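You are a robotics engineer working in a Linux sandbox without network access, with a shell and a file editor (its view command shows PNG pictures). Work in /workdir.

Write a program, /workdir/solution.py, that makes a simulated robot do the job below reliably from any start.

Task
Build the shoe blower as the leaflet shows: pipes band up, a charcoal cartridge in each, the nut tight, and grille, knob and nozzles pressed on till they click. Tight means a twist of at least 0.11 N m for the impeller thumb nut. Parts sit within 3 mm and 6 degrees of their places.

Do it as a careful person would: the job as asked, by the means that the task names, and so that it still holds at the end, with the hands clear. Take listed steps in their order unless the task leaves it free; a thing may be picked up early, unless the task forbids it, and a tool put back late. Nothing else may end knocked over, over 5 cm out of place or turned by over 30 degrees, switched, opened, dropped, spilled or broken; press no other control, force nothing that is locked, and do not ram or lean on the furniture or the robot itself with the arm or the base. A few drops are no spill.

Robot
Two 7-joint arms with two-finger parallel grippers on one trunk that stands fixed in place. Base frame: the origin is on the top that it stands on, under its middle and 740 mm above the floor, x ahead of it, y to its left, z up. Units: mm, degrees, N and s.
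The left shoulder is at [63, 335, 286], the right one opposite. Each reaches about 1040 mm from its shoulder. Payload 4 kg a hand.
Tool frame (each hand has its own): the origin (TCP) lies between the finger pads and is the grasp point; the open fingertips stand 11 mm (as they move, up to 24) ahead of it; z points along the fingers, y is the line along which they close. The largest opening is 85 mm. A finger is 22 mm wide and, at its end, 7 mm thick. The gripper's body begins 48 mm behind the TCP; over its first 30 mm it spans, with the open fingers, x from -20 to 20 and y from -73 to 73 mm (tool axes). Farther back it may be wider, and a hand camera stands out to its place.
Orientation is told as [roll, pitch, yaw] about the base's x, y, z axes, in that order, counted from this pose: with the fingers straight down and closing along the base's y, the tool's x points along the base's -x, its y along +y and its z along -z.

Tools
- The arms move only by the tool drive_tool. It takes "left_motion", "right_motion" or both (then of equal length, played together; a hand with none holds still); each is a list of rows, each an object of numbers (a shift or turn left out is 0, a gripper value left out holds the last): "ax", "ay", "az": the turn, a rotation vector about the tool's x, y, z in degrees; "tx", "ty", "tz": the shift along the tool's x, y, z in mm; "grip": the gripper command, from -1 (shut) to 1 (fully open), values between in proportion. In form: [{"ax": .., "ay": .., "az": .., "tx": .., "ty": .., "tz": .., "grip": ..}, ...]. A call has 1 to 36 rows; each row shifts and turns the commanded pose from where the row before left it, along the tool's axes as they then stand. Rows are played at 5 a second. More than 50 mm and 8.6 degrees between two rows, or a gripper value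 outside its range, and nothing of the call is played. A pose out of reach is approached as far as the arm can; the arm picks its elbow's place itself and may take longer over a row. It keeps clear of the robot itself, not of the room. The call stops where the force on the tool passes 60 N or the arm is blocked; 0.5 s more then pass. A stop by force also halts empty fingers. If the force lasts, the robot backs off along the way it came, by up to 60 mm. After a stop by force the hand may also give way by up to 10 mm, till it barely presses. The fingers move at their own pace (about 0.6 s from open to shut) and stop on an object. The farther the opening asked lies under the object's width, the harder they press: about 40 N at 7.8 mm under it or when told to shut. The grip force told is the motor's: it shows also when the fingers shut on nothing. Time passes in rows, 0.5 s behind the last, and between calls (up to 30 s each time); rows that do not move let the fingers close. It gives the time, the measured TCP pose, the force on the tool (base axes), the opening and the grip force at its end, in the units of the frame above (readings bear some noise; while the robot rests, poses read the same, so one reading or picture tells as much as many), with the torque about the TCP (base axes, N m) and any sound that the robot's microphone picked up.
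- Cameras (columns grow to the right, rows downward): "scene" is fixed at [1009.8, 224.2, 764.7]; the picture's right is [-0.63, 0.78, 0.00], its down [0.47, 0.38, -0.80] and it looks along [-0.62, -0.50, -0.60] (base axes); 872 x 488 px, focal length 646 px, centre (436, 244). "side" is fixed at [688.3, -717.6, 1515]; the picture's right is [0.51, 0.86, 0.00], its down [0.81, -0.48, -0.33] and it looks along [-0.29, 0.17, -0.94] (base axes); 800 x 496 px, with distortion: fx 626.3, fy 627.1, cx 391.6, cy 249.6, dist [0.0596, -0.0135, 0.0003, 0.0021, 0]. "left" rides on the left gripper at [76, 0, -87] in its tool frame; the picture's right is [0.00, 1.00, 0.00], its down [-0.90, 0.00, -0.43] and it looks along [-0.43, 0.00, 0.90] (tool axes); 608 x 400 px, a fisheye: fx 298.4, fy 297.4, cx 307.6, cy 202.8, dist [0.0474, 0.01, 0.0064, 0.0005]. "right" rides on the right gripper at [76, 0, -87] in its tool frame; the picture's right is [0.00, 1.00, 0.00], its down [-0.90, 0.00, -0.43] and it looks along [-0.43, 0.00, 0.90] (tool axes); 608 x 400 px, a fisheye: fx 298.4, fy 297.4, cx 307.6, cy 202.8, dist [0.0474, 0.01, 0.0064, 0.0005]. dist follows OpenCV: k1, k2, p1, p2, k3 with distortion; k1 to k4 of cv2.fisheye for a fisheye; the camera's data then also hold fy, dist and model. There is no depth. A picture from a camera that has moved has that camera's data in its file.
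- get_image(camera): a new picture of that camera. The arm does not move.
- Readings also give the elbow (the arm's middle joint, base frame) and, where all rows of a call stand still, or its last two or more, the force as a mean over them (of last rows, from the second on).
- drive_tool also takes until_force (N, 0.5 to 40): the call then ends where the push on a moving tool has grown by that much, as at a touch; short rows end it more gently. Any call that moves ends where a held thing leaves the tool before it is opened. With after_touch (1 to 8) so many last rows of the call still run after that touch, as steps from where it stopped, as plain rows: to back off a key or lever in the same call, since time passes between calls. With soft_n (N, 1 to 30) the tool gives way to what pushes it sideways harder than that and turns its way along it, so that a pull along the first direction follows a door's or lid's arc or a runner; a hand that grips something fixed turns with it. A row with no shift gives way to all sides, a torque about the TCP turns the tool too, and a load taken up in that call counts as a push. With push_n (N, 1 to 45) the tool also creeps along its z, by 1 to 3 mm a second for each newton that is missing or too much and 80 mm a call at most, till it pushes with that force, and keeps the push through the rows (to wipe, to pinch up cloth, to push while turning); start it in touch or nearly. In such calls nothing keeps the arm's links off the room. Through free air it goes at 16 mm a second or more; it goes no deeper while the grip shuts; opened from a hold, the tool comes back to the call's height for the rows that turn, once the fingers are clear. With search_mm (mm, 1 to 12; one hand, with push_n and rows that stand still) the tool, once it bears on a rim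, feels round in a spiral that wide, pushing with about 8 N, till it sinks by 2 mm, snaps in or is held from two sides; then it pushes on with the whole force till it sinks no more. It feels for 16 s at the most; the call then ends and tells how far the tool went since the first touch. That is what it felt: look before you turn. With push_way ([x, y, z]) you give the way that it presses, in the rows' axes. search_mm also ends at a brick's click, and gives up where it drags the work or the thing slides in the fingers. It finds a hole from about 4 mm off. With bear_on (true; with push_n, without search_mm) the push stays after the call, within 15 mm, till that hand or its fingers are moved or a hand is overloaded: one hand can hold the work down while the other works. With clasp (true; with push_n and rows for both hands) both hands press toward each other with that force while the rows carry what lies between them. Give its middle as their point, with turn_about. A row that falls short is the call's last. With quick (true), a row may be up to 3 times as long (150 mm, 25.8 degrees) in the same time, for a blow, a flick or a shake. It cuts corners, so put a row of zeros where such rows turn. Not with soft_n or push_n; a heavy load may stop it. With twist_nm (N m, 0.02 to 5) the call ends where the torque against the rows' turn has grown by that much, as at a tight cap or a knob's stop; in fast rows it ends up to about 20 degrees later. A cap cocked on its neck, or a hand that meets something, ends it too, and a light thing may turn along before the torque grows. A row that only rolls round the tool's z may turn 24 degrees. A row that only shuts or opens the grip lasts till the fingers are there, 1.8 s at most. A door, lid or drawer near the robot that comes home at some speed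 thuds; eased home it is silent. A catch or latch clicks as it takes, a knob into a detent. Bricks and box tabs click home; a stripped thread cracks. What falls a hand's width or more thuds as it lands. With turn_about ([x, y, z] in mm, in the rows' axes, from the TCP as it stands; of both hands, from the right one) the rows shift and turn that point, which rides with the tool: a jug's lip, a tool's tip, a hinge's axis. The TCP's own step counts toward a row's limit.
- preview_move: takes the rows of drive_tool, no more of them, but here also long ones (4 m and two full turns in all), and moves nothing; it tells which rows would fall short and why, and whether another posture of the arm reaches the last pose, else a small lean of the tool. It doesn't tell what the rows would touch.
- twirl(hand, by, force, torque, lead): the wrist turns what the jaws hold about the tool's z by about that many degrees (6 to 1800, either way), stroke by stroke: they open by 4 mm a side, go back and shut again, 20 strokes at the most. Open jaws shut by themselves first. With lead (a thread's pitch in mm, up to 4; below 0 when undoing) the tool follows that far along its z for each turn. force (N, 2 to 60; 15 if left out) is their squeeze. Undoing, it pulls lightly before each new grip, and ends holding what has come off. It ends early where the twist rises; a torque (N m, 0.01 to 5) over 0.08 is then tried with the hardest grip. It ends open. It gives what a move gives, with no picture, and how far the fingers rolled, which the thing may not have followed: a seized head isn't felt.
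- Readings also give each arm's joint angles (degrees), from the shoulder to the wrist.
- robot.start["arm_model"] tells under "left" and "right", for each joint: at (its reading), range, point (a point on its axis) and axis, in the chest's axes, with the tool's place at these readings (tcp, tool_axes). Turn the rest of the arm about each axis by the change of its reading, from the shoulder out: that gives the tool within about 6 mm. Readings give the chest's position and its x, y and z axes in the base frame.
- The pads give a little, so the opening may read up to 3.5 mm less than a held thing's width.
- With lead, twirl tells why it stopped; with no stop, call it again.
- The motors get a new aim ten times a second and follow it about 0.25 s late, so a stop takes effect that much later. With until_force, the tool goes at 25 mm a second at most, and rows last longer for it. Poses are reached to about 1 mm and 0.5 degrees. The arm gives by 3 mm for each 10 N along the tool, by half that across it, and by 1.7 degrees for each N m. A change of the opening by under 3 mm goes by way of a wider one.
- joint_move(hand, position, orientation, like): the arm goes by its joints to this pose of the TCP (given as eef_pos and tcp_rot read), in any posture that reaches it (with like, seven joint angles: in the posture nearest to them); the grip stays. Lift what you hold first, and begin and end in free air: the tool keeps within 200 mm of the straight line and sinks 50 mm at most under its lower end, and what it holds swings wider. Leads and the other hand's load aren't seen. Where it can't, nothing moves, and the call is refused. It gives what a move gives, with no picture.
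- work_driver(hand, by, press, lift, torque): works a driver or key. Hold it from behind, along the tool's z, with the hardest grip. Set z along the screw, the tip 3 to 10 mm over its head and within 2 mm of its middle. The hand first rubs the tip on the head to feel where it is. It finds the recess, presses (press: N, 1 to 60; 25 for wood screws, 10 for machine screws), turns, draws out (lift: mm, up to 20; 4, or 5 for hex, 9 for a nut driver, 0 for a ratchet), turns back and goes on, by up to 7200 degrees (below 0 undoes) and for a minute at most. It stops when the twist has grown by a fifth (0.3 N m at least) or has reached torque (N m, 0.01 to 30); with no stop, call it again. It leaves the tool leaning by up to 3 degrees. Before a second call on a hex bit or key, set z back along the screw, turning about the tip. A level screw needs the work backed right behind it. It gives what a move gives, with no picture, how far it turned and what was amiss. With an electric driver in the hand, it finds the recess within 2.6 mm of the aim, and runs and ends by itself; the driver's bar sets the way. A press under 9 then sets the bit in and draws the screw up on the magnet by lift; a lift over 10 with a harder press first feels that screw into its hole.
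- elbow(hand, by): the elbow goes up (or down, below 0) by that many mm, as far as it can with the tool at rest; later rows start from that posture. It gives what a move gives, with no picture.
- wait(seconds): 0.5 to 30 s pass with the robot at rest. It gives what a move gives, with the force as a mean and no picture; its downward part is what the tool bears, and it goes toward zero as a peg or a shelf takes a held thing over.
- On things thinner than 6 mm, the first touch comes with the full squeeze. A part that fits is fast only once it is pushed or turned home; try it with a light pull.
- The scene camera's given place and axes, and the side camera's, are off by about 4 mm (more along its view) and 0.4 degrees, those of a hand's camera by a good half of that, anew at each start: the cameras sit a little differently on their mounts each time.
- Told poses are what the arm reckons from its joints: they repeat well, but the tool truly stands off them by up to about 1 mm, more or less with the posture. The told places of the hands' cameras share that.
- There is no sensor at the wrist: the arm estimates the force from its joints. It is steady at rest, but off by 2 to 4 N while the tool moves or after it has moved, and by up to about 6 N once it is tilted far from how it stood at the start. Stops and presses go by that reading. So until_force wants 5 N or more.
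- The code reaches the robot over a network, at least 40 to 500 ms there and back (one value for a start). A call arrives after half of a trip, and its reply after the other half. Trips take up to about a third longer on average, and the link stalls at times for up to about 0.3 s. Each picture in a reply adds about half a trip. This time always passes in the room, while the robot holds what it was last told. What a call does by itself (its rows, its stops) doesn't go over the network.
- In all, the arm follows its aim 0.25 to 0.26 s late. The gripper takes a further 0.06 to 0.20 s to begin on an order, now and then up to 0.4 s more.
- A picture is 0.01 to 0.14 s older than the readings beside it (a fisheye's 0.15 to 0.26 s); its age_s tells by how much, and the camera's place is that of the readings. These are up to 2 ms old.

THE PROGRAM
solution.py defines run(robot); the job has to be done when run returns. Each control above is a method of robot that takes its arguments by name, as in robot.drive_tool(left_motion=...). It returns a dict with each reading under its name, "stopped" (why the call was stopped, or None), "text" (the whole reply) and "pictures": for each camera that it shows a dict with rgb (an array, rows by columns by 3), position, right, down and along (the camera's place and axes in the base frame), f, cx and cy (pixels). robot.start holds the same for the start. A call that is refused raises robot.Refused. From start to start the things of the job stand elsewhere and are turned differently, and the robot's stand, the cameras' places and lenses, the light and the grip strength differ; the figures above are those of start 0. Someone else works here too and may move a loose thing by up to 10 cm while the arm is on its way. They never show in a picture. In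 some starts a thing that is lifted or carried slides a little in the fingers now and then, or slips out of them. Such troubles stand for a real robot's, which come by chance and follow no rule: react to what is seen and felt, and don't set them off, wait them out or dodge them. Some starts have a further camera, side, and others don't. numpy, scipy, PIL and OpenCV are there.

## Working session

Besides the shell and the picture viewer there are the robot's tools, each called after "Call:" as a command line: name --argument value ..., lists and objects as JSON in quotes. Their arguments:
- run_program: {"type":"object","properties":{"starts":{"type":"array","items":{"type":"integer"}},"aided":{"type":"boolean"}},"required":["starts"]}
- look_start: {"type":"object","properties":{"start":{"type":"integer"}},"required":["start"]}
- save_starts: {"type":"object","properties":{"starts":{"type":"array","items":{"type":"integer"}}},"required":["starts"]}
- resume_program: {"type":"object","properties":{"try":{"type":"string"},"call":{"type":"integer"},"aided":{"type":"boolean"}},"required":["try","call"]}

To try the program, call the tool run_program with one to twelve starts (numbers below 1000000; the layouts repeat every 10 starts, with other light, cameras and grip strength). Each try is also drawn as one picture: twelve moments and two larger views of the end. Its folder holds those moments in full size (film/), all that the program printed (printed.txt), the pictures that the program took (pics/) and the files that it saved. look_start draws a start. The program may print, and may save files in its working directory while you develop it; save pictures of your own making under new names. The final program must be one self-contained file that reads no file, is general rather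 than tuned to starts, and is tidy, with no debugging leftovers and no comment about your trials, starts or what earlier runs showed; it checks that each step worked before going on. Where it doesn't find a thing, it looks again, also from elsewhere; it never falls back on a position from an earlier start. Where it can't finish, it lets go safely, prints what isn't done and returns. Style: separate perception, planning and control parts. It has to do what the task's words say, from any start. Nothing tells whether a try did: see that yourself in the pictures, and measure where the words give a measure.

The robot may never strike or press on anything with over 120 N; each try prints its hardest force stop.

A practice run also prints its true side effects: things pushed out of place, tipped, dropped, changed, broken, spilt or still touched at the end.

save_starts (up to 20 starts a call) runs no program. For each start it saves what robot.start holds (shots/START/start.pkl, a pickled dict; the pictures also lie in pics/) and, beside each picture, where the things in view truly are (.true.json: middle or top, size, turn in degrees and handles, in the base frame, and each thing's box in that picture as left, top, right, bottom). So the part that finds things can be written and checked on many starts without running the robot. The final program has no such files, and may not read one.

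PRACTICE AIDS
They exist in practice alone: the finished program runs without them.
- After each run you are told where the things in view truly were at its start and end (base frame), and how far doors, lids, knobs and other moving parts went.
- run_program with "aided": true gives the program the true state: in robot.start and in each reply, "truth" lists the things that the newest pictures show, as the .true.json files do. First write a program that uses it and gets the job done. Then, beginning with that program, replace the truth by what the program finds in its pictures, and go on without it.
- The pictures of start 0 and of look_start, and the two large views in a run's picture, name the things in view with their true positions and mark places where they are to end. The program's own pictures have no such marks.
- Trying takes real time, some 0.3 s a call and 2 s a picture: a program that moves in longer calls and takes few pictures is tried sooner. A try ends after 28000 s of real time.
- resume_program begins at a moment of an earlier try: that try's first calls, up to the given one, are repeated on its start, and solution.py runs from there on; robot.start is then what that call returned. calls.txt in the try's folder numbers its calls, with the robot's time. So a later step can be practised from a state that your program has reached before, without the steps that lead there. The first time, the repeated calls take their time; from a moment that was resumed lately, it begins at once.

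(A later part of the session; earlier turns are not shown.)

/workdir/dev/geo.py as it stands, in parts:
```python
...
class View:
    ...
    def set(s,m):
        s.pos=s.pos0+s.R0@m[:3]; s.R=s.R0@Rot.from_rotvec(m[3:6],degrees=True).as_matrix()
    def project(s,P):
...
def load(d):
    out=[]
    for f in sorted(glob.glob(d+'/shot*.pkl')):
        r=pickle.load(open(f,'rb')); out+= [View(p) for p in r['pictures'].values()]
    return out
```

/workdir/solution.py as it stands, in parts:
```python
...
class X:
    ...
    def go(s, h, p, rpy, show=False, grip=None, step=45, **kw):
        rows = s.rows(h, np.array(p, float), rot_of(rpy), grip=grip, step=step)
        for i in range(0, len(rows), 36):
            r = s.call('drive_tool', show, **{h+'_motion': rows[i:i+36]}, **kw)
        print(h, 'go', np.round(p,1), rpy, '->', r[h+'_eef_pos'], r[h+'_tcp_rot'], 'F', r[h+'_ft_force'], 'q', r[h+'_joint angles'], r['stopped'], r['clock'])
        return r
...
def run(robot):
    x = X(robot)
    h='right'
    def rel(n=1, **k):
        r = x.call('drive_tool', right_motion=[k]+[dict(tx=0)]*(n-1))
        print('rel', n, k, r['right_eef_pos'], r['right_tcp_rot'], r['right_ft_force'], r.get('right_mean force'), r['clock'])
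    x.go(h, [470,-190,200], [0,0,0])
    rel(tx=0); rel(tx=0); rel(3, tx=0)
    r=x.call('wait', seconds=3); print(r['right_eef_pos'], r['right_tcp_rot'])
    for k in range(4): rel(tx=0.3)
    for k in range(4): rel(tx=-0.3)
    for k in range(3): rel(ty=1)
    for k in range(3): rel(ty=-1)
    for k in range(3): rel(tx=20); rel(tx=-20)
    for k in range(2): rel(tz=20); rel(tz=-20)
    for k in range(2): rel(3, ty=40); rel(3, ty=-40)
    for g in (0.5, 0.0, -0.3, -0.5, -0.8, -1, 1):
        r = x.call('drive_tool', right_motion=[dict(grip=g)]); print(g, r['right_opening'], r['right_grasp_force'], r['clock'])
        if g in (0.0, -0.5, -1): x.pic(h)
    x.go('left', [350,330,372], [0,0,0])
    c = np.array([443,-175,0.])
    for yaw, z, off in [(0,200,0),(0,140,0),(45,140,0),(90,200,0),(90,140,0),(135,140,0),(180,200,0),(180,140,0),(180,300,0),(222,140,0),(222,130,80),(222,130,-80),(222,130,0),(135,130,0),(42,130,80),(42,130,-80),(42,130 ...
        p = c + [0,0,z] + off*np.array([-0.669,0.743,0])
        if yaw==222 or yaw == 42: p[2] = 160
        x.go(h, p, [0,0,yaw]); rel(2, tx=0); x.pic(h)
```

View /tmp/m.png

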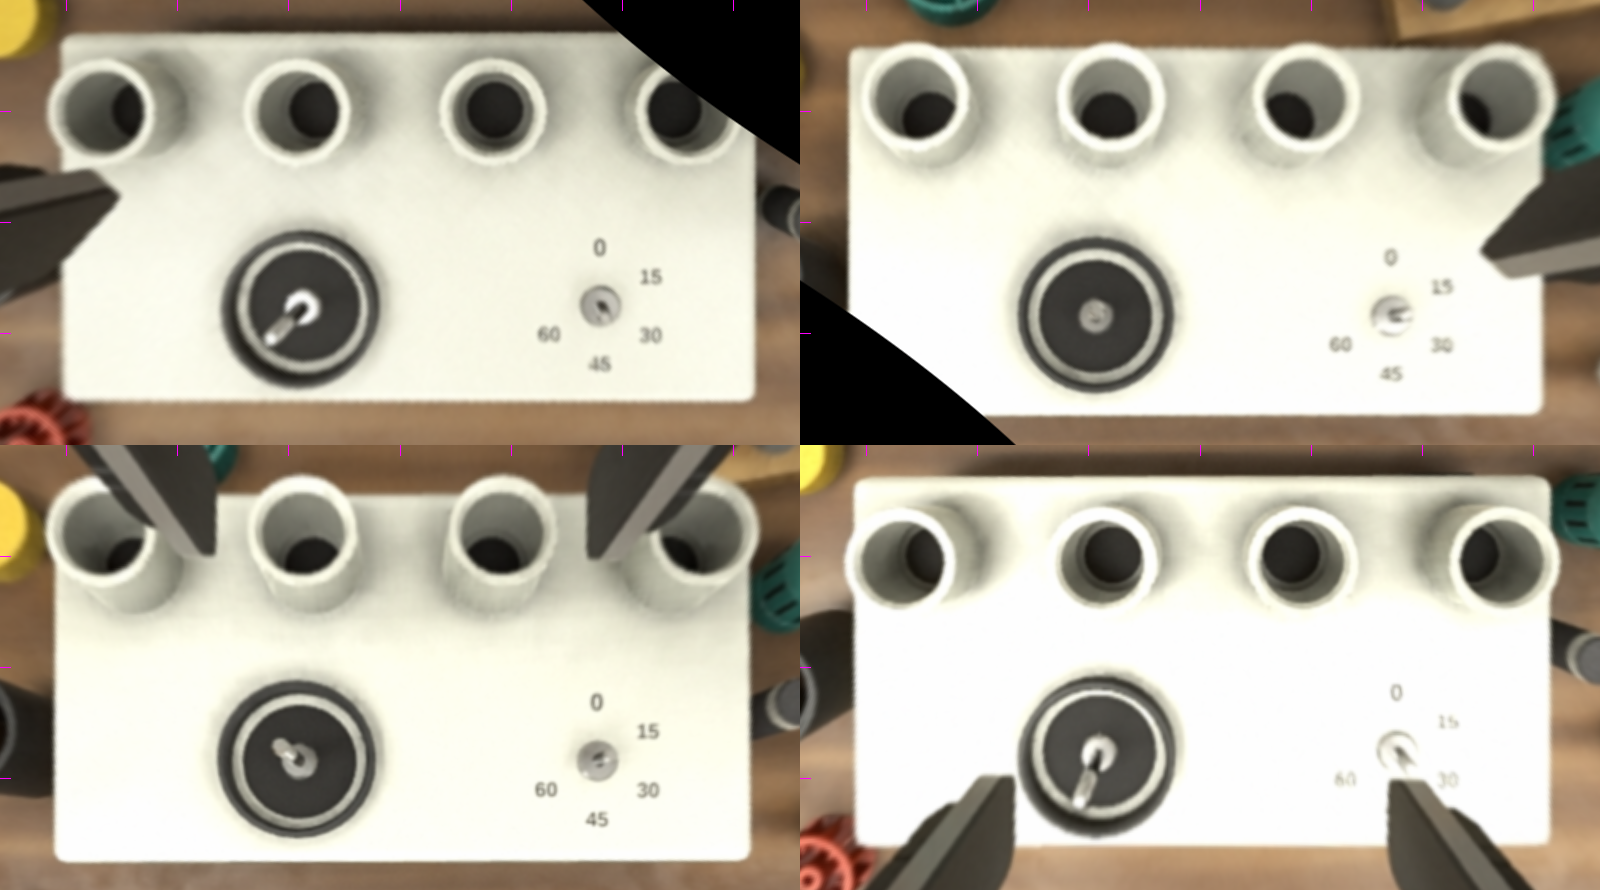

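View /tmp/n.png

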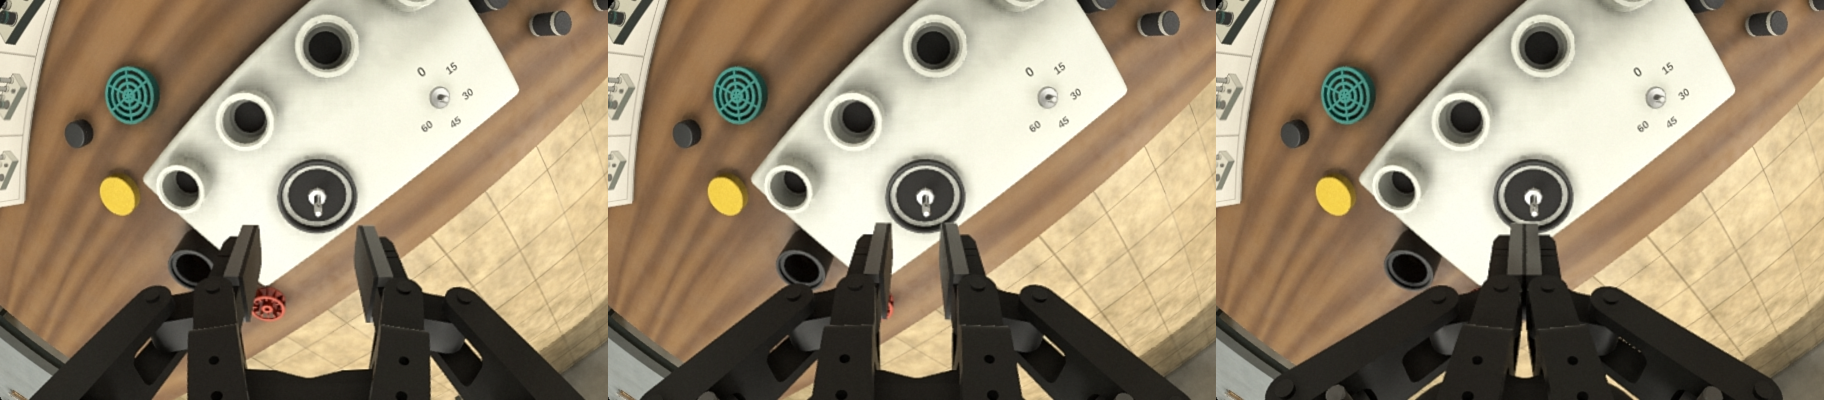

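```bash
cd /workdir; cat >> dev/geo.py <<'EOF'

def rays(s,uv):
    x=(uv[...,0]-s.cx)/s.fx; y=(uv[...,1]-s.cy)/s.fy
    d=np.hypot(x,y)+1e-12; t=d.copy(); k=s.dist
    for _ in range(8):
        t2=t*t; t=d/(1+t2*(k[0]+t2*(k[1]+t2*(k[2]+t2*k[3]))))
    return np.stack([x/d*np.sin(t),y/d*np.sin(t),np.cos(t)],-1)
def hit(s,ray,z):
    d=ray@s.R.T; t=(z-s.pos[2])/d[...,2]
    return s.pos+d*t[...,None]
def trace(s,P,N,reach,sign,thr=3,chan=None,step=0.15):
    t=np.arange(-reach,reach+1e-6,step)
    Q=P[:,None,:]+N[:,None,:]*t[None,:,None]
    uv=s.project(Q); img=s.img.mean(2) if chan is None else s.img@np.array(chan,np.float32)
    prof=map_coordinates(img,[uv[...,1],uv[...,0]],order=3,mode='nearest')
    px=np.linalg.norm(uv[:,-1]-uv[:,0],axis=1)/(len(t)-1)
    g=sign*np.gradient(prof,axis=1)/px[:,None]
    k=g[:,1:-1].argmax(1)+1; i=np.arange(len(P))
    a,b,c=g[i,k-1],g[i,k],g[i,k+1]
    ok=(b>thr)&(b>=a)&(b>=c)&(uv[...,0].min(1)>2)&(uv[...,0].max(1)<605)&(uv[...,1].min(1)>2)&(uv[...,1].max(1)<397)
    fing=(uv[i,k,1]>228)&(np.abs(uv[i,k,0]-307)>85) | (uv[i,k,1]>355)
    ok&=~fing
    off=t[k]+step*0.5*(a-c)/np.minimum(a-2*b+c,-1e-9)
    m=s.project(P+N*off[:,None])
    return m[ok],(px/step)[ok],ok
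EOF
cat > /tmp/t.py <<'EOF'
import sys; sys.path.insert(0,'/workdir/dev')
from geo import *
V=load('/workdir/runs/004_start7')[3:]
G=dict(x=443,y=-175,yaw=132,deck=50,hl=155,hw=83,fu=-45,fv=-40,rd=26,zd=51,ro=35,zo=56,su=0,sv=48,sp=80,sr=17,sz=72,hr=12.5,hz=50,ku=88,kv=-40,kr=9,kz=52,so=21)
names=list(G); p=np.array([G[k] for k in names],float); mount=np.zeros(6); dv=np.zeros((len(V),3))
def feats(g):
    F=[('c',g['fu'],g['fv'],g['rd'],g['zd'],1,'disc'),('c',g['fu'],g['fv'],g['ro'],g['zo'],1,'ringfar'),('c',g['ku'],g['kv'],g['kr'],g['kz'],1,'knob')]
    for k in (-1.5,-.5,.5,1.5): F+=[('c',g['su']+k*g['sp'],g['sv'],g['sr'],g['sz'],1,'rim'),('c',g['su']+k*g['sp'],g['sv'],g['hr'],g['hz'],1,'hole')]
    F+=[('l',1,0,g['hl'],g['deck'],-1,'end'),('l',-1,0,g['hl'],g['deck'],-1,'end'),('l',0,1,g['hw'],g['deck'],-1,'back'),('l',0,-1,g['hw'],g['deck'],-1,'front')]
    return F
def Rm(g): return Rot.from_euler('z',g['yaw'],degrees=True).as_matrix()
for it,reach in enumerate([5,3,2,1.5,1.2]):
    g=dict(zip(names,p)); M=[]
    for vi,v in enumerate(V):
        v.set(mount); v.pos=v.pos+dv[vi]; cam=(v.pos-[g['x'],g['y'],0])@Rm(g)
        for fi,f in enumerate(feats(g)):
            if f[0]=='c':
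                a=np.linspace(0,2*np.pi,48,endpoint=False); N=np.c_[np.cos(a),np.sin(a),0*a]; P=np.array([f[1],f[2],f[4]])+N*f[3]
                if f[6]=='ringfar': k=((P-cam)*N).sum(1)>0; P,N=P[k],N[k]
                if f[6]=='hole':
                    q=P+(cam-P)*((g['sz']-f[4])/(cam[2]-f[4])); k=np.hypot(q[:,0]-f[1],q[:,1]-f[2])<g['sr']-1.5; P,N=P[k],N[k]
            else:
                n=np.array([f[1],f[2],0.]); L=g['hw'] if f[1] else g['hl']; t=np.arange(-L+8,L-8,6.)
                P=n*f[3]+np.outer(t,[-f[2],f[1],0])+[0,0,f[4]]; N=np.tile(n,(len(P),1))
                if cam@n>f[3]-10: continue
                if f[6]=='back' and cam[1]<40: continue
                if f[6]=='end': k=P[:,1]<10; P,N=P[k],N[k]
            if len(P)<3: continue
            m,sc,ok=trace(v,P@Rm(g).T+[g['x'],g['y'],0],N@Rm(g).T,reach,f[5],thr=6)
            if len(m): M.append((vi,fi,rays(v,m),sc))
    def res(q,split=False):
        g=dict(zip(names,q[:len(names)])); F=feats(g); mo=q[len(names):len(names)+6]; d=q[len(names)+6:].reshape(-1,3); R=Rm(g)
        for v,dd in zip(V,d): v.set(mo); v.pos=v.pos+dd
        out=[]
        for vi,fi,ray,sc in M:
            f=F[fi]; Q=(hit(V[vi],ray,f[4])-[g['x'],g['y'],0])@R
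            out.append(sc*((np.hypot(Q[:,0]-f[1],Q[:,1]-f[2])-f[3]) if f[0]=='c' else Q[:,0]*f[1]+Q[:,1]*f[2]-f[3]))
        if split: return out
        return np.concatenate(out+[d.ravel()*1.0,mo[:3]*.1,mo[3:]*1])
    r=least_squares(res,np.r_[p,mount,dv.ravel()],loss='cauchy',f_scale=.4,max_nfev=15,x_scale='jac')
    p=r.x[:len(names)]; mount=r.x[len(names):len(names)+6]; dv=r.x[len(names)+6:].reshape(-1,3)
    print(it,len(r.fun),np.median(abs(r.fun)),{k:round(float(v),2) for k,v in zip(names,p)},mount.round(2))
print(dv.round(2).tolist())
o=res(r.x,True); F=feats(g)
for n in set(f[6] for f in F):
    e=np.concatenate([a for a,m in zip(o,M) if F[m[1]][6]==n]); print(n,len(e),np.median(abs(e)).round(2),np.percentile(abs(e),90).round(2))
pickle.dump((dict(zip(names,p)),mount,dv),open('/tmp/ba.pkl','wb'))
EOF
time python3 /tmp/t.py
```

```text
0 7076 2.475589330976848 {'x': 443.0, 'y': -175.0, 'yaw': 132.0, 'deck': 50.0, 'hl': 155.0, 'hw': 83.0, 'fu': -45.0, 'fv': -40.0, 'rd': 26.0, 'zd': 51.0, 'ro': 35.0, 'zo': 56.0, 'su': 0.0, 'sv': 48.0, 'sp': 80.0, 'sr': 17.0, 'sz': 72.0, 'hr': 12.5, 'hz': 50.0, 'ku': 88.0, 'kv': -40.0, 'kr': 9.0, 'kz': 52.0, 'so': 21.0} [0. 0. 0. 0. 0. 0.]
1 5448 1.9570348531893873 {'x': 443.0, 'y': -175.0, 'yaw': 132.0, 'deck': 50.0, 'hl': 155.0, 'hw': 83.0, 'fu': -45.0, 'fv': -40.0, 'rd': 26.0, 'zd': 51.0, 'ro': 35.0, 'zo': 56.0, 'su': 0.0, 'sv': 48.0, 'sp': 80.0, 'sr': 17.0, 'sz': 72.0, 'hr': 12.5, 'hz': 50.0, 'ku': 88.0, 'kv': -40.0, 'kr': 9.0, 'kz': 52.0, 'so': 21.0} [0. 0. 0. 0. 0. 0.]
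2 3583 1.2271188962961 {'x': 443.0, 'y': -175.0, 'yaw': 132.0, 'deck': 50.0, 'hl': 155.0, 'hw': 83.0, 'fu': -45.0, 'fv': -40.0, 'rd': 26.0, 'zd': 51.0, 'ro': 35.0, 'zo': 56.0, 'su': 0.0, 'sv': 48.0, 'sp': 80.0, 'sr': 17.0, 'sz': 72.0, 'hr': 12.5, 'hz': 50.0, 'ku': 88.0, 'kv': -40.0, 'kr': 9.0, 'kz': 52.0, 'so': 21.0} [0. 0. 0. 0. 0. 0.]
3 2733 0.8912504362948134 {'x': 443.0, 'y': -175.0, 'yaw': 132.0, 'deck': 50.0, 'hl': 155.0, 'hw': 83.0, 'fu': -45.0, 'fv': -40.0, 'rd': 26.0, 'zd': 51.0, 'ro': 35.0, 'zo': 56.0, 'su': 0.0, 'sv': 48.0, 'sp': 80.0, 'sr': 17.0, 'sz': 72.0, 'hr': 12.5, 'hz': 50.0, 'ku': 88.0, 'kv': -40.0, 'kr': 9.0, 'kz': 52.0, 'so': 21.0} [0. 0. 0. 0. 0. 0.]
4 2172 0.6854208629937597 {'x': 443.0, 'y': -175.0, 'yaw': 132.0, 'deck': 50.0, 'hl': 155.0, 'hw': 83.0, 'fu': -45.0, 'fv': -40.0, 'rd': 26.0, 'zd': 51.0, 'ro': 35.0, 'zo': 56.0, 'su': 0.0, 'sv': 48.0, 'sp': 80.0, 'sr': 17.0, 'sz': 72.0, 'hr': 12.5, 'hz': 50.0, 'ku': 88.0, 'kv': -40.0, 'kr': 9.0, 'kz': 52.0, 'so': 21.0} [0. 0. 0. 0. 0. 0.]
[[0.0, 0.0, 0.0], [0.0, 0.0, 0.0], [0.0, 0.0, 0.0], [0.0, 0.0, 0.0], [0.0, 0.0, 0.0], [0.0, 0.0, 0.0], [0.0, 0.0, 0.0], [0.0, 0.0, 0.0], [0.0, 0.0, 0.0], [0.0, 0.0, 0.0], [0.0, 0.0, 0.0], [0.0, 0.0, 0.0], [0.0, 0.0, 0.0], [0.0, 0.0, 0.0], [0.0, 0.0, 0.0], [0.0, 0.0, 0.0], [0.0, 0.0, 0.0], [0.0, 0.0, 0.0]]
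front 31 1.08 1.37
hole 466 0.7 1.32
ringfar 159 0.71 1.4
end 83 0.74 0.99
rim 1015 0.72 1.44Traceback (most recent call last):
  File "/tmp/t.py", line 46, in <module>
    e=np.concatenate([a for a,m in zip(o,M) if F[m[1]][6]==n]); print(n,len(e),np.median(abs(e)).round(2),np.percentile(abs(e),90).round(2))
ValueError: need at least one array to concatenate

real	0m13.598s
user	0m13.455s
sys	0m0.167s
```

```bash
cd /workdir; cat >> dev/geo.py <<'EOF'
def irls(fn,x,scale,nprior=0,iters=5):
    x=np.array(x,float)
    for _ in range(iters):
        r=fn(x); J=np.stack([(fn(x+1e-3*e)-r)/1e-3 for e in np.eye(len(x))],1)
        w=1/(1+(r/scale)**2)
        if nprior: w[-nprior:]=1
        d=np.linalg.solve(J.T@(J*w[:,None])+1e-6*np.eye(len(x)),-J.T@(w*r)); x=x+d
        if abs(d).max()<2e-3: break
    return x,fn(x)
EOF
python3 - <<'EOF'
s=open('/tmp/t.py').read()
s=s.replace("r=least_squares(res,np.r_[p,mount,dv.ravel()],loss='cauchy',f_scale=.4,max_nfev=15,x_scale='jac')","class r: pass\n    r.x,r.fun=irls(res,np.r_[p,mount,dv.ravel()],reach*.3,dv.size+6)").replace("[5,3,2,1.5,1.2]","[6,5,3,2,1.5,1.2,1.2]")
s=s.replace("if F[m[1]][6]==n])","if F[m[1]][6]==n]+[[0]])").replace("    print(it,","    if it in(2,6): print(it,")
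open('/workdir/dev/ba_base.py','w').write(s)
EOF
time python3 dev/ba_base.py
```

```text
2 7177 0.11473825485339297 {'x': 442.92, 'y': -173.97, 'yaw': 132.32, 'deck': 54.56, 'hl': 153.31, 'hw': 81.47, 'fu': -44.67, 'fv': -37.95, 'rd': 24.63, 'zd': 57.39, 'ro': 33.15, 'zo': 63.37, 'su': 0.11, 'sv': 47.52, 'sp': 77.61, 'sr': 16.11, 'sz': 77.16, 'hr': 12.27, 'hz': 57.14, 'ku': 84.7, 'kv': -38.02, 'kr': 9.03, 'kz': 57.24, 'so': 21.0} [-0.16  3.18  1.64 -0.39  0.09 -0.21]
6 7310 0.10752329823695478 {'x': 442.92, 'y': -173.97, 'yaw': 132.33, 'deck': 54.03, 'hl': 153.74, 'hw': 81.71, 'fu': -44.79, 'fv': -38.05, 'rd': 24.7, 'zd': 56.88, 'ro': 33.24, 'zo': 62.91, 'su': 0.11, 'sv': 47.67, 'sp': 77.81, 'sr': 16.15, 'sz': 76.72, 'hr': 12.29, 'hz': 56.67, 'ku': 84.96, 'kv': -38.13, 'kr': 9.07, 'kz': 56.72, 'so': 21.0} [-0.17  3.    1.49 -0.39  0.1  -0.22]
[[-0.07, 0.15, -0.11], [0.05, -0.14, 0.02], [-0.01, 0.08, 0.08], [0.07, 0.01, 0.16], [0.04, 0.09, 0.14], [0.4, 0.18, 0.26], [-0.17, 0.08, -0.16], [-0.02, -0.29, 0.12], [-0.21, -0.2, -0.18], [-0.01, 0.12, 0.05], [0.17, -0.09, -0.2], [-0.24, -0.01, 0.24], [0.01, 0.1, 0.24], [0.07, -0.13, -0.09], [0.16, -0.17, -0.25], [-0.16, 0.1, -0.07], [-0.05, -0.13, 0.03], [-0.02, 0.25, -0.29]]
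hole 1412 0.09 0.22
front 542 0.09 0.25
knob 676 0.21 0.64
ringfar 559 0.11 0.28
rim 2698 0.11 0.3
back 191 0.09 0.23
end 353 0.1 0.28
disc 827 0.1 0.23
real	0m24.541s
user	0m25.178s
sys	0m0.230s
```

```bash
cd /workdir
cat > /tmp/t.py <<'EOF'
import sys; sys.path.insert(0,'/workdir/dev')
from geo import *
s=pickle.load(open('/workdir/shots/0/start.pkl','rb'))
A,B=View(s['pictures']['scene']),View(s['pictures']['side'])
def tri(a,b): 
    r=least_squares(lambda P:np.r_[A.project(P)-a,B.project(P)-b],[100,-500,100]); return r.x.round(),abs(r.fun).max().round(1)
print(tri((394,11),(141,155)),tri((348,122),(185,256)),tri((437,193),(347,223)))
ims=[]
for st in (4,5,0,1):
    s=pickle.load(open(f'/workdir/shots/{st}/start.pkl','rb')); v=View(s['pictures']['scene']); im=v.rgb.copy()
    for x,y in ((0,0),(60,-330),(60,330)):
        for z in range(0,700,50): cv2.circle(im,tuple(int(k) for k in v.project(np.array([x,y,z],float))),2,(255,0,255),-1)
    ims.append(im)
cv2.imwrite('/tmp/m.png',np.vstack([np.hstack(ims[:2]),np.hstack(ims[2:])])[...,::-1])
EOF
python3 /tmp/t.py
```

```text
(array([-166., -859.,  270.]), np.float64(0.9)) (array([ -24., -905.,   15.]), np.float64(1.4)) (array([ 105., -508.,   21.]), np.float64(2.2))
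```

View /tmp/m.png

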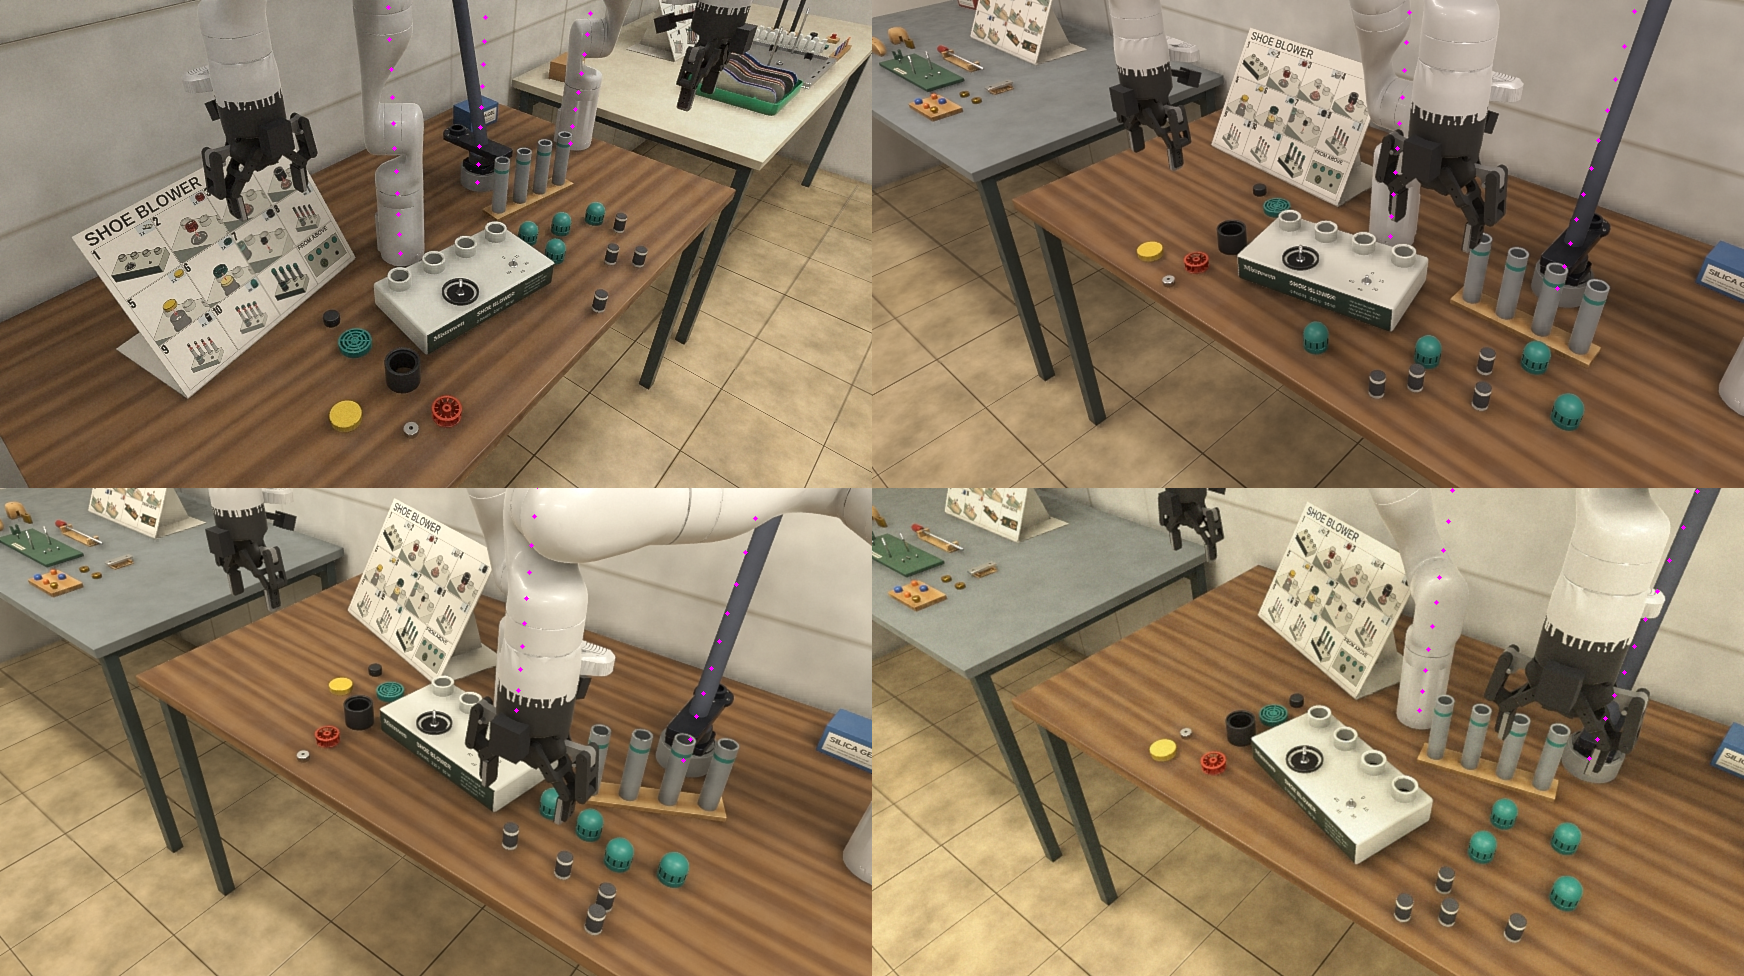

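```bash
mkdir -p /workdir/src; cd /workdir; cat > src/00_head.py <<'EOF'
"""Builds the shoe blower in the leaflet's order.

Units are mm, degrees, N and s; places are in the robot's base frame.
The file has five parts: the kit, perception, planning, control and the job.
"""
from dataclasses import dataclass, field, replace

import cv2
import numpy as np
from scipy.spatial.transform import Rotation


class Trouble(Exception):
    """A step that did not work out."""


def turn(axis, degrees):
    return Rotation.from_euler(axis, degrees, degrees=True).as_matrix()


def wrap(degrees):
    return (degrees + 180.0) % 360.0 - 180.0


def bearing(vector):
    return np.degrees(np.arctan2(vector[1], vector[0]))


def toward(degrees):
    angle = np.radians(degrees)
    return np.stack([np.cos(angle), np.sin(angle), np.zeros_like(angle)], -1)


def point(xy, z):
    return np.array([xy[0], xy[1], z], float)


def gap(a, b):
    """Level distance between two places."""
    return float(np.hypot(a[0] - b[0], a[1] - b[1]))


UP = np.array([0.0, 0.0, 1.0])
EOF
cat > dev/arm0.py <<'EOF'

@dataclass(frozen=True)
class Pose:
    at: np.ndarray
    heading: float
    lean: float = 0.0

    @property
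    def axes(self):
        return turn("z", self.heading) @ np.diag([1.0, -1.0, -1.0]) @ turn("y", -self.lean)

    def shifted(self, by):
        return replace(self, at=self.at + by)


class Arm:
    def __init__(self, robot, side):
        self.robot, self.side = robot, side
        self.reading = robot.start
        model = robot.start["arm_model"][side]
        self.shoulder = np.array(model["point"][0][:2])
        self.aim_at, self.aim_axes = self.at, self.axes
        az = bearing(self.at[:2] - self.shoulder)
        rel = model["at"][6] * np.sign(model["axis"][6][2])
        self.heading = az + rel + wrap(bearing(self.axes[:, 0]) - az - rel)
        self.rests = 1

    def read(self, name):
        return self.reading[f"{self.side}_{name}"]

    @property
    def at(self):
        return np.array(self.read("eef_pos"))

    @property
    def axes(self):
        return turn("xyz", self.read("tcp_rot")) @ np.diag([-1.0, 1.0, -1.0])

    @property
    def pose(self):
        return Pose(self.aim_at, self.heading, np.degrees(np.arcsin(self.aim_axes[2, 0])))

    def rows(self, poses):
        at, axes, rows = self.aim_at, self.aim_axes, []
        for p in poses:
            values = [*(axes.T @ (p.at - at)), *Rotation.from_matrix(axes.T @ p.axes).as_rotvec(degrees=True)]
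            rows.append(dict(zip(("tx", "ty", "tz", "ax", "ay", "az"), map(float, values))))
            at, axes = p.at, p.axes
        return rows

    def path(self, a, b, step=40, arc=False):
        ra, rb = a.at[:2] - self.shoulder, b.at[:2] - self.shoulder
        sweep = wrap(bearing(rb) - bearing(ra))
        length = np.linalg.norm(b.at - a.at)
        if arc:
            length = np.linalg.norm([np.radians(sweep) * max(np.linalg.norm(ra), np.linalg.norm(rb)), np.linalg.norm(rb) - np.linalg.norm(ra), b.at[2] - a.at[2]])
        n = int(max(1, np.ceil(length / step), np.ceil(np.hypot(b.heading - a.heading, b.lean - a.lean) / 8)))
        out = []
        for s in np.arange(1, n + 1) / n:
            at = a.at + s * (b.at - a.at)
            if arc:
                at[:2] = self.shoulder + toward(bearing(ra) + s * sweep)[:2] * ((1 - s) * np.linalg.norm(ra) + s * np.linalg.norm(rb))
            out.append(Pose(at, a.heading + s * (b.heading - a.heading), a.lean + s * (b.lean - a.lean)))
        return out

    def sync(self, weight=1.0):
        self.aim_at = self.aim_at + weight * (self.at - self.aim_at)
        rv = Rotation.from_matrix(self.aim_axes.T @ self.axes).as_rotvec()
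        self.aim_axes = self.aim_axes @ Rotation.from_rotvec(weight * rv).as_matrix()
        self.heading += wrap(bearing(self.aim_axes[:, 0]) - self.heading)

    def drive(self, rows, **options):
        self.reading = self.robot.drive_tool(**{self.side + "_motion": rows}, **options)
        return self.reading

    def follow(self, poses, settle=0, opening=None, **options):
        poses = poses + [poses[-1]] * settle
        for k in range(0, len(poses), 36):
            chunk = poses[k:k + 36]
            rows = self.rows(chunk)
            if opening is not None: rows[0]["grip"] = opening / 42.5 - 1
            r = self.drive(rows, **options)
            if r["stopped"]:
                self.sync(); self.rests = 0
                return r
            self.aim_at, self.aim_axes, self.heading = chunk[-1].at, chunk[-1].axes, chunk[-1].heading
        return r

    def go(self, pose, step=40, arc=False, free=True, **kw):
        r = self.follow(self.path(self.pose, pose, step, arc), **kw)
        if free and not r["stopped"]:
            self.rests += 1
            err = self.at - self.aim_at
            self.sync(1 / self.rests)
        return r

    def polar(self, r, az, z, rel=0, lean=0):
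        return Pose(point(self.shoulder + r * toward(az)[:2], z), az + rel, lean)

    def say(self, tag=''):
        print(tag, self.read('eef_pos'), 'aim', self.aim_at.round(1), self.read('tcp_rot'), 'F', self.read('ft_force'), 'op', self.read('opening'), self.read('grasp_force'), 'q', self.read('joint angles'), self.reading['stopped'], self.reading['clock'])
EOF
cat src/00_head.py dev/arm0.py > solution.py; cat >> solution.py <<'EOF'
import pickle
def run(robot):
    R, L = Arm(robot,'right'), Arm(robot,'left')
    shots=[]; truth={}
    def pic(cam,tag):
        r=robot.get_image(camera=cam); shots.append((tag,r['pictures'][cam]))
        for t in r.get('truth',[]): truth[(t['name'],tuple(t['centre']))]=t
    for t in robot.start['truth']: truth[(t['name'],tuple(t['centre']))]=t
    L.go(L.polar(330,25,400,-90),arc=True); L.say('park')
    R.go(replace(R.pose,at=point(R.at,max(R.at[2],330))))
    for r,az,z,rel in [(400,-55,330,-60),(400,-55,330,0),(400,0,330,0),(400,50,330,0),(550,25,280,0),(550,-25,280,0),(250,-45,330,0),(250,50,330,0)]:
        R.go(R.polar(r,az,z,rel),arc=True,settle=1); R.say('survey'); pic('right','survey')
    pic('scene','scene')
    done=set()
    for (n,c),t in sorted(truth.items(),key=lambda k:bearing(np.array(k[0][1][:2])-R.shoulder)):
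        if n in done or n=='blower base': continue
        done.add(n)
        d=np.array(c[:2])-R.shoulder; r=np.linalg.norm(d); az=bearing(d)
        R.go(replace(R.pose,at=point(R.at,max(R.at[2],200))))
        z=t['foot_top_z'][1]+(90 if n!='air pipe' else 100)
        p=R.polar(r-(20 if r>260 else 0),az,max(z,200),0,0 if r>260 else 15)
        R.go(p,arc=True)
        R.go(replace(p,at=point(p.at,z)),settle=1); R.say(n); pic('right',n)
    pickle.dump((shots,list(truth.values())),open('data.pkl','wb'))
EOF
```

```text
(no output)
```

Call:
run_program --starts '[0,11,2,13,4,15,6,17,8,19]' --aided true

```text
start 0: the program ran to its end; ended at 68 s after 55 calls; force stops 0; side effects: none; picture: runs/005_start0/film.png
truly, at the start (base frame, mm): blower base middle [235.0, -328.0, 45.0], turned 81.0 degrees; fan impeller middle [375.0, -553.0, 9.0], turned 103.0 degrees; fan cowl middle [293.0, -548.0, 23.0], turned 105.0 degrees; filter pad middle [233.0, -662.0, 7.0], turned 87.0 degrees; air pipe middle [194.0, -91.0, 75.0], turned 118.0 degrees; charcoal cartridge middle [379.0, -132.0, 20.0], turned 97.0 degrees; air pipe middle [164.0, -34.0, 75.0], turned 118.0 degrees; charcoal cartridge middle [379.0, -36.0, 20.0], turned 117.0 degrees; air pipe middle [133.0, 23.0, 75.0], turned 118.0 degrees; charcoal cartridge middle [394.0, 40.0, 20.0], turned 100.0 degrees; air pipe middle [102.0, 80.0, 75.0], turned 118.0 degrees; charcoal cartridge middle [437.0, 47.0, 20.0], turned 83.0 degrees; impeller thumb nut middle [442.0, -547.0, 6.0], turned 109.0 degrees; intake grille middle [182.0, -566.0, 7.0], turned 89.0 degrees; timer knob middle [141.0, -649.0, 9.0], turned 97.0 degrees; air nozzle middle [272.0, -119.0, 22.0], turned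 77.0 degrees
truly, at the end (base frame, mm): blower base middle [235.0, -328.0, 45.0], turned 81.0 degrees; fan impeller middle [375.0, -553.0, 9.0], turned 103.0 degrees; fan cowl middle [293.0, -548.0, 23.0], turned 105.0 degrees; filter pad middle [233.0, -662.0, 7.0], turned 87.0 degrees; air pipe middle [194.0, -91.0, 75.0], turned 118.0 degrees; charcoal cartridge middle [379.0, -132.0, 20.0], turned 97.0 degrees; air pipe middle [164.0, -34.0, 75.0], turned 118.0 degrees; charcoal cartridge middle [379.0, -36.0, 20.0], turned 117.0 degrees; air pipe middle [133.0, 23.0, 75.0], turned 118.0 degrees; charcoal cartridge middle [394.0, 40.0, 20.0], turned 100.0 degrees; air pipe middle [102.0, 80.0, 75.0], turned 118.0 degrees; charcoal cartridge middle [437.0, 47.0, 20.0], turned 83.0 degrees; impeller thumb nut middle [442.0, -547.0, 6.0], turned 109.0 degrees; intake grille middle [182.0, -566.0, 7.0], turned 89.0 degrees; timer knob middle [141.0, -649.0, 9.0], turned 97.0 degrees; air nozzle middle [272.0, -119.0, 22.0], turned 77.0 degrees
rvey [460.0, -330.2, 329.7] aim [ 460.  -330.   329.9] [0.0, 0.1, 179.8] F [-0.7, 0.4, -0.9] op 85.1 0.0 q [-9.2, 12.9, -11.4, 87.8, 2.6, 79.4, -2.6] None 12.9
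survey [317.5, -23.9, 330.3] aim [317.2 -23.6 330. ] [0.0, -0.2, -130.0] F [0.7, -0.2, -1.4] op 85.1 0.1 q [23.5, 15.7, -34.9, 86.9, 9.0, 80.5, -8.9] None 15.6
survey [558.8, -98.5, 279.7] aim [558.5 -97.7 280. ] [-0.2, 0.2, -154.8] F [-0.5, 2.1, 0.4] op 85.1 0.0 q [13.7, 36.3, -22.0, 63.0, 12.7, 82.7, -8.2] None 18.0
survey [558.8, -561.2, 279.1] aim [ 558.5 -562.3  279.9] [0.2, 0.0, 154.9] F [-0.7, 0.3, -0.5] op 85.1 0.0 q [-29.6, 35.0, -9.1, 63.2, 5.4, 82.1, -3.7] None 22.0
survey [236.0, -507.1, 329.9] aim [ 236.7 -506.8  330. ] [-0.1, 0.2, 135.1] F [-1.9, 0.7, 0.0] op 85.1 0.1 q [-45.8, -8.1, -0.2, 109.6, -0.2, 78.3, 0.8] None 25.4
survey [219.2, -139.2, 330.7] aim [ 220.5 -138.6  330.1] [-0.1, 0.0, -129.8] F [-1.1, 0.1, -0.9] op 85.1 0.1 q [-8.9, -11.5, -46.4, 108.4, -8.5, 79.8, 14.8] None 28.6
timer knob [135.6, -630.2, 107.5] aim [ 136.  -629.7  108. ] [0.0, -0.1, 104.2] F [-0.6, 0.2, -1.7] op 85.1 0.0 q [-69.4, 19.5, 8.3, 128.1, -5.0, 32.8, 5.7] None 35.0
intake grille [172.5, -548.6, 103.9] aim [ 172.8 -548.3  104. ] [0.2, -0.1, 117.4] F [-0.7, 1.4, 0.9] op 85.1 0.1 q [-59.1, 14.1, 4.4, 138.9, -2.0, 27.0, 2.6] None 38.9
filter pad [223.5, -644.0, 103.4] aim [ 223.7 -644.2  104. ] [0.1, -0.1, 117.4] F [-0.9, 0.4, -1.2] op 85.1 0.1 q [-60.2, 24.2, 3.1, 120.6, -1.9, 35.4, 2.0] None 43.4
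fan cowl [277.7, -534.5, 135.1] aim [ 278.4 -534.3  136. ] [-0.1, 0.0, 136.8] F [-0.6, 1.2, 0.8] op 85.1 0.1 q [-48.4, 14.8, -5.8, 127.4, 2.3, 37.8, -2.3] None 47.9
fan impeller [358.9, -541.4, 107.1] aim [ 358.7 -541.4  108. ] [-0.1, -0.1, 144.7] F [-0.7, 0.6, 0.0] op 85.1 0.2 q [-42.0, 25.3, -8.6, 117.8, 5.8, 37.4, -5.7] None 51.5
impeller thumb nut [424.6, -537.3, 100.7] aim [ 424.6 -537.1  102. ] [-0.2, 0.0, 150.4] F [-2.0, 1.0, 0.0] op 85.1 0.1 q [-36.1, 31.0, -8.8, 108.4, 6.6, 41.1, -6.0] None 55.2
charcoal cartridge [361.8, -142.5, 130.3] aim [ 362.  -142.5  130. ] [-0.1, 0.0, -148.1] F [-0.7, -0.2, -0.4] op 85.1 0.1 q [7.5, 24.8, -31.9, 117.5, 18.9, 42.7, -19.2] None 60.6
air nozzle [257.8, -132.6, 135.3] aim [ 257.8 -133.1  135. ] [-0.3, 0.2, -135.4] F [-0.5, 0.9, 0.5] op 85.1 0.0 q [12.5, 16.4, -38.4, 129.8, 16.2, 38.1, -17.9] None 64.7
air pipe [184.1, -108.0, 240.1] aim [ 184.2 -108.4  240. ] [0.0, -0.1, -119.5] F [-0.7, 1.2, -0.1] op 85.1 0.1 q [9.8, -1.9, -48.3, 121.1, -1.6, 60.3, 3.2] None 67.9

start 11: the program crashed; ended at 33 s after 22 calls; force stops 0; side effects: none; picture: runs/005_start11/film.png
truly, at the start (base frame, mm): blower base middle [337.0, -346.0, 45.0], turned 72.0 degrees; fan impeller middle [426.0, -564.0, 9.0], turned 75.0 degrees; fan cowl middle [331.0, -578.0, 23.0], turned 78.0 degrees; filter pad middle [455.0, -668.0, 7.0], turned 117.0 degrees; air pipe middle [158.0, -243.0, 75.0], turned 102.0 degrees; charcoal cartridge middle [494.0, -120.0, 20.0], turned 83.0 degrees; air pipe middle [145.0, -179.0, 75.0], turned 102.0 degrees; charcoal cartridge middle [462.0, -64.0, 20.0], turned 56.0 degrees; air pipe middle [131.0, -116.0, 75.0], turned 102.0 degrees; charcoal cartridge middle [415.0, -94.0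, 20.0], turned 102.0 degrees; air pipe middle [117.0, -52.0, 75.0], turned 102.0 degrees; charcoal cartridge middle [429.0, 23.0, 20.0], turned 84.0 degrees; impeller thumb nut middle [394.0, -668.0, 6.0], turned 84.0 degrees; intake grille middle [247.0, -565.0, 7.0], turned 90.0 degrees; timer knob middle [181.0, -556.0, 9.0], turned 88.0 degrees; air nozzle middle [231.0, -76.0, 22.0], turned 87.0 degrees
truly, at the end (base frame, mm): blower base middle [337.0, -346.0, 45.0], turned 72.0 degrees; fan impeller middle [426.0, -564.0, 9.0], turned 75.0 degrees; fan cowl middle [331.0, -578.0, 23.0], turned 78.0 degrees; filter pad middle [455.0, -668.0, 7.0], turned 117.0 degrees; air pipe middle [158.0, -243.0, 75.0], turned 102.0 degrees; charcoal cartridge middle [494.0, -120.0, 20.0], turned 83.0 degrees; air pipe middle [145.0, -179.0, 75.0], turned 102.0 degrees; charcoal cartridge middle [462.0, -64.0, 20.0], turned 56.0 degrees; air pipe middle [131.0, -116.0, 75.0], turned 102.0 degrees; charcoal cartridge middle [415.0, -94.0, 20.0], turned 102.0 degrees; air pipe middle [117.0, -52.0, 75.0], turned 102.0 degrees; charcoal cartridge middle [429.0, 23.0, 20.0], turned 84.0 degrees; impeller thumb nut middle [394.0, -668.0, 6.0], turned 84.0 degrees; intake grille middle [247.0, -565.0, 7.0], turned 90.0 degrees; timer knob middle [181.0, -556.0, 9.0], turned 88.0 degrees; air nozzle middle [231.0, -76.0, 22.0], turned 87.0 degrees
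469.9, 400.1] aim [359.2 469.7 400. ] [-0.2, 0.3, 114.9] F [-0.1, 0.7, -1.2] op 85.1 0.0 q [-5.6, 1.6, 20.9, 87.9, -0.9, 90.4, 91.5] None 4.4
survey [290.0, -657.1, 330.0] aim [ 289.6 -657.5  330. ] [0.2, -0.1, 65.2] F [-0.9, -1.4, 0.2] op 85.1 0.1 q [-48.2, 12.5, 8.8, 88.1, -1.9, 79.8, -57.7] None 7.8
survey [290.0, -657.2, 329.5] aim [ 289.6 -657.5  329.9] [0.2, 0.1, 125.0] F [0.0, -0.9, -1.0] op 85.1 0.2 q [-53.5, 12.4, 1.9, 88.2, -0.3, 79.3, 0.4] None 10.3
survey [460.7, -330.1, 329.3] aim [ 460.1 -330.   329.9] [0.1, 0.0, 179.9] F [0.4, -0.6, -0.5] op 85.1 0.1 q [-18.1, 14.1, -23.5, 87.4, 5.8, 79.7, -5.9] None 13.3
survey [317.6, -24.0, 328.9] aim [317.2 -23.7 329.8] [-0.1, 0.0, -130.0] F [1.9, 0.7, -0.6] op 85.1 0.0 q [17.2, 17.3, -44.0, 87.0, 12.0, 80.5, -12.0] None 16.0
survey [559.9, -98.9, 279.9] aim [558.7 -97.8 280. ] [0.1, 0.2, -155.0] F [-0.3, -0.6, -1.1] op 85.1 0.1 q [9.7, 37.9, -31.2, 62.6, 18.8, 83.9, -12.3] None 18.7
survey [557.8, -563.3, 280.0] aim [ 558.4 -562.5  280. ] [-0.3, 0.0, 154.8] F [0.5, -0.9, -0.1] op 85.1 0.1 q [-34.7, 35.9, -18.8, 62.9, 10.7, 82.7, -7.3] None 22.0
survey [236.4, -506.1, 330.5] aim [ 236.7 -506.7  330.1] [0.0, 0.0, 135.1] F [0.1, -0.2, 0.2] op 85.1 0.1 q [-59.3, -7.9, -11.8, 109.2, -1.6, 78.5, 3.0] None 24.9
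survey [220.1, -138.8, 330.0] aim [ 220.6 -138.5  330. ] [0.3, 0.1, -130.0] F [0.7, -0.5, 0.0] op 85.1 0.0 q [-20.1, -14.5, -53.1, 108.3, -11.4, 80.5, 19.8] None 28.2
Traceback (most recent call last):
  File "solution.py", line 167, in run
    R.go(replace(p,at=point(p.at,z)),settle=1); R.say(n); pic('right',n)
    ~~~~^^^^^^^^^^^^^^^^^^^^^^^^^^^^^^^^^^^^^^
  File "solution.py", line 133, in go
    r = self.follow(self.path(self.pose, pose, step, arc), **kw)
  File "solution.py", line 125, in follow
    r = self.drive(rows, **options)
  File "solution.py", line 116, in drive
    self.reading = self.robot.drive_tool(**{self.side + "_motion": rows}, **options)
                   ~~~~~~~~~~~~~~~~~~~~~^^^^^^^^^^^^^^^^^^^^^^^^^^^^^^^^^^^^^^^^^^^^
Refused: row 1 steps farther than a row can; nothing moved

start 2: the program ran to its end; ended at 79 s after 55 calls; force stops 0; side effects: none; picture: runs/005_start2/film.png
truly, at the start (base frame, mm): blower base middle [318.0, -355.0, 45.0], turned 81.0 degrees; fan impeller middle [476.0, -447.0, 9.0], turned 108.0 degrees; fan cowl middle [353.0, -575.0, 23.0], turned 91.0 degrees; filter pad middle [396.0, -692.0, 7.0], turned 107.0 degrees; air pipe middle [93.0, -184.0, 75.0], turned 70.0 degrees; charcoal cartridge middle [382.0, -140.0, 20.0], turned 74.0 degrees; air pipe middle [115.0, -123.0, 75.0], turned 70.0 degrees; charcoal cartridge middle [329.0, -98.0, 20.0], turned 100.0 degrees; air pipe middle [137.0, -62.0, 75.0], turned 70.0 degrees; charcoal cartridge middle [487.0, 9.0, 20.0], turned 101.0 degrees; air pipe middle [158.0, 0.0, 75.0], turned 70.0 degrees; charcoal cartridge middle [416.0, -5.0, 20.0], turned 59.0 degrees; impeller thumb nut middle [468.0, -636.0, 6.0], turned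 123.0 degrees; intake grille middle [243.0, -568.0, 7.0], turned 88.0 degrees; timer knob middle [266.0, -706.0, 9.0], turned 123.0 degrees; air nozzle middle [243.0, -87.0, 22.0], turned 103.0 degrees
truly, at the end (base frame, mm): blower base middle [239.0, -365.0, 45.0], turned 79.0 degrees; fan impeller middle [476.0, -447.0, 9.0], turned 108.0 degrees; fan cowl middle [353.0, -575.0, 23.0], turned 91.0 degrees; filter pad middle [396.0, -692.0, 7.0], turned 107.0 degrees; air pipe middle [93.0, -184.0, 75.0], turned 70.0 degrees; charcoal cartridge middle [382.0, -140.0, 20.0], turned 74.0 degrees; air pipe middle [115.0, -123.0, 75.0], turned 70.0 degrees; charcoal cartridge middle [329.0, -98.0, 20.0], turned 100.0 degrees; air pipe middle [137.0, -62.0, 75.0], turned 70.0 degrees; charcoal cartridge middle [487.0, 9.0, 20.0], turned 101.0 degrees; air pipe middle [158.0, 0.0, 75.0], turned 70.0 degrees; charcoal cartridge middle [416.0, -5.0, 20.0], turned 59.0 degrees; impeller thumb nut middle [468.0, -636.0, 6.0], turned 123.0 degrees; intake grille middle [243.0, -568.0, 7.0], turned 88.0 degrees; timer knob middle [266.0, -706.0, 9.0], turned 123.0 degrees; air nozzle middle [243.0, -87.0, 22.0], turned 103.0 degrees
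, 329.3] aim [ 460.1 -330.1  329.9] [0.1, -0.1, 179.7] F [-1.4, 0.2, 0.0] op 85.0 0.2 q [-16.3, 13.9, -21.0, 87.4, 5.1, 79.7, -5.3] None 14.9
survey [317.1, -23.8, 329.9] aim [317.1 -23.6 330. ] [0.1, -0.2, -129.9] F [0.3, 0.6, -0.3] op 85.0 0.1 q [18.6, 17.0, -42.1, 86.8, 11.5, 80.8, -11.4] None 17.9
survey [558.6, -98.5, 279.3] aim [558.5 -97.7 279.9] [0.0, 0.1, -155.0] F [-0.5, -0.3, -1.4] op 85.0 0.2 q [10.1, 37.7, -30.2, 62.8, 18.0, 83.7, -11.8] None 20.9
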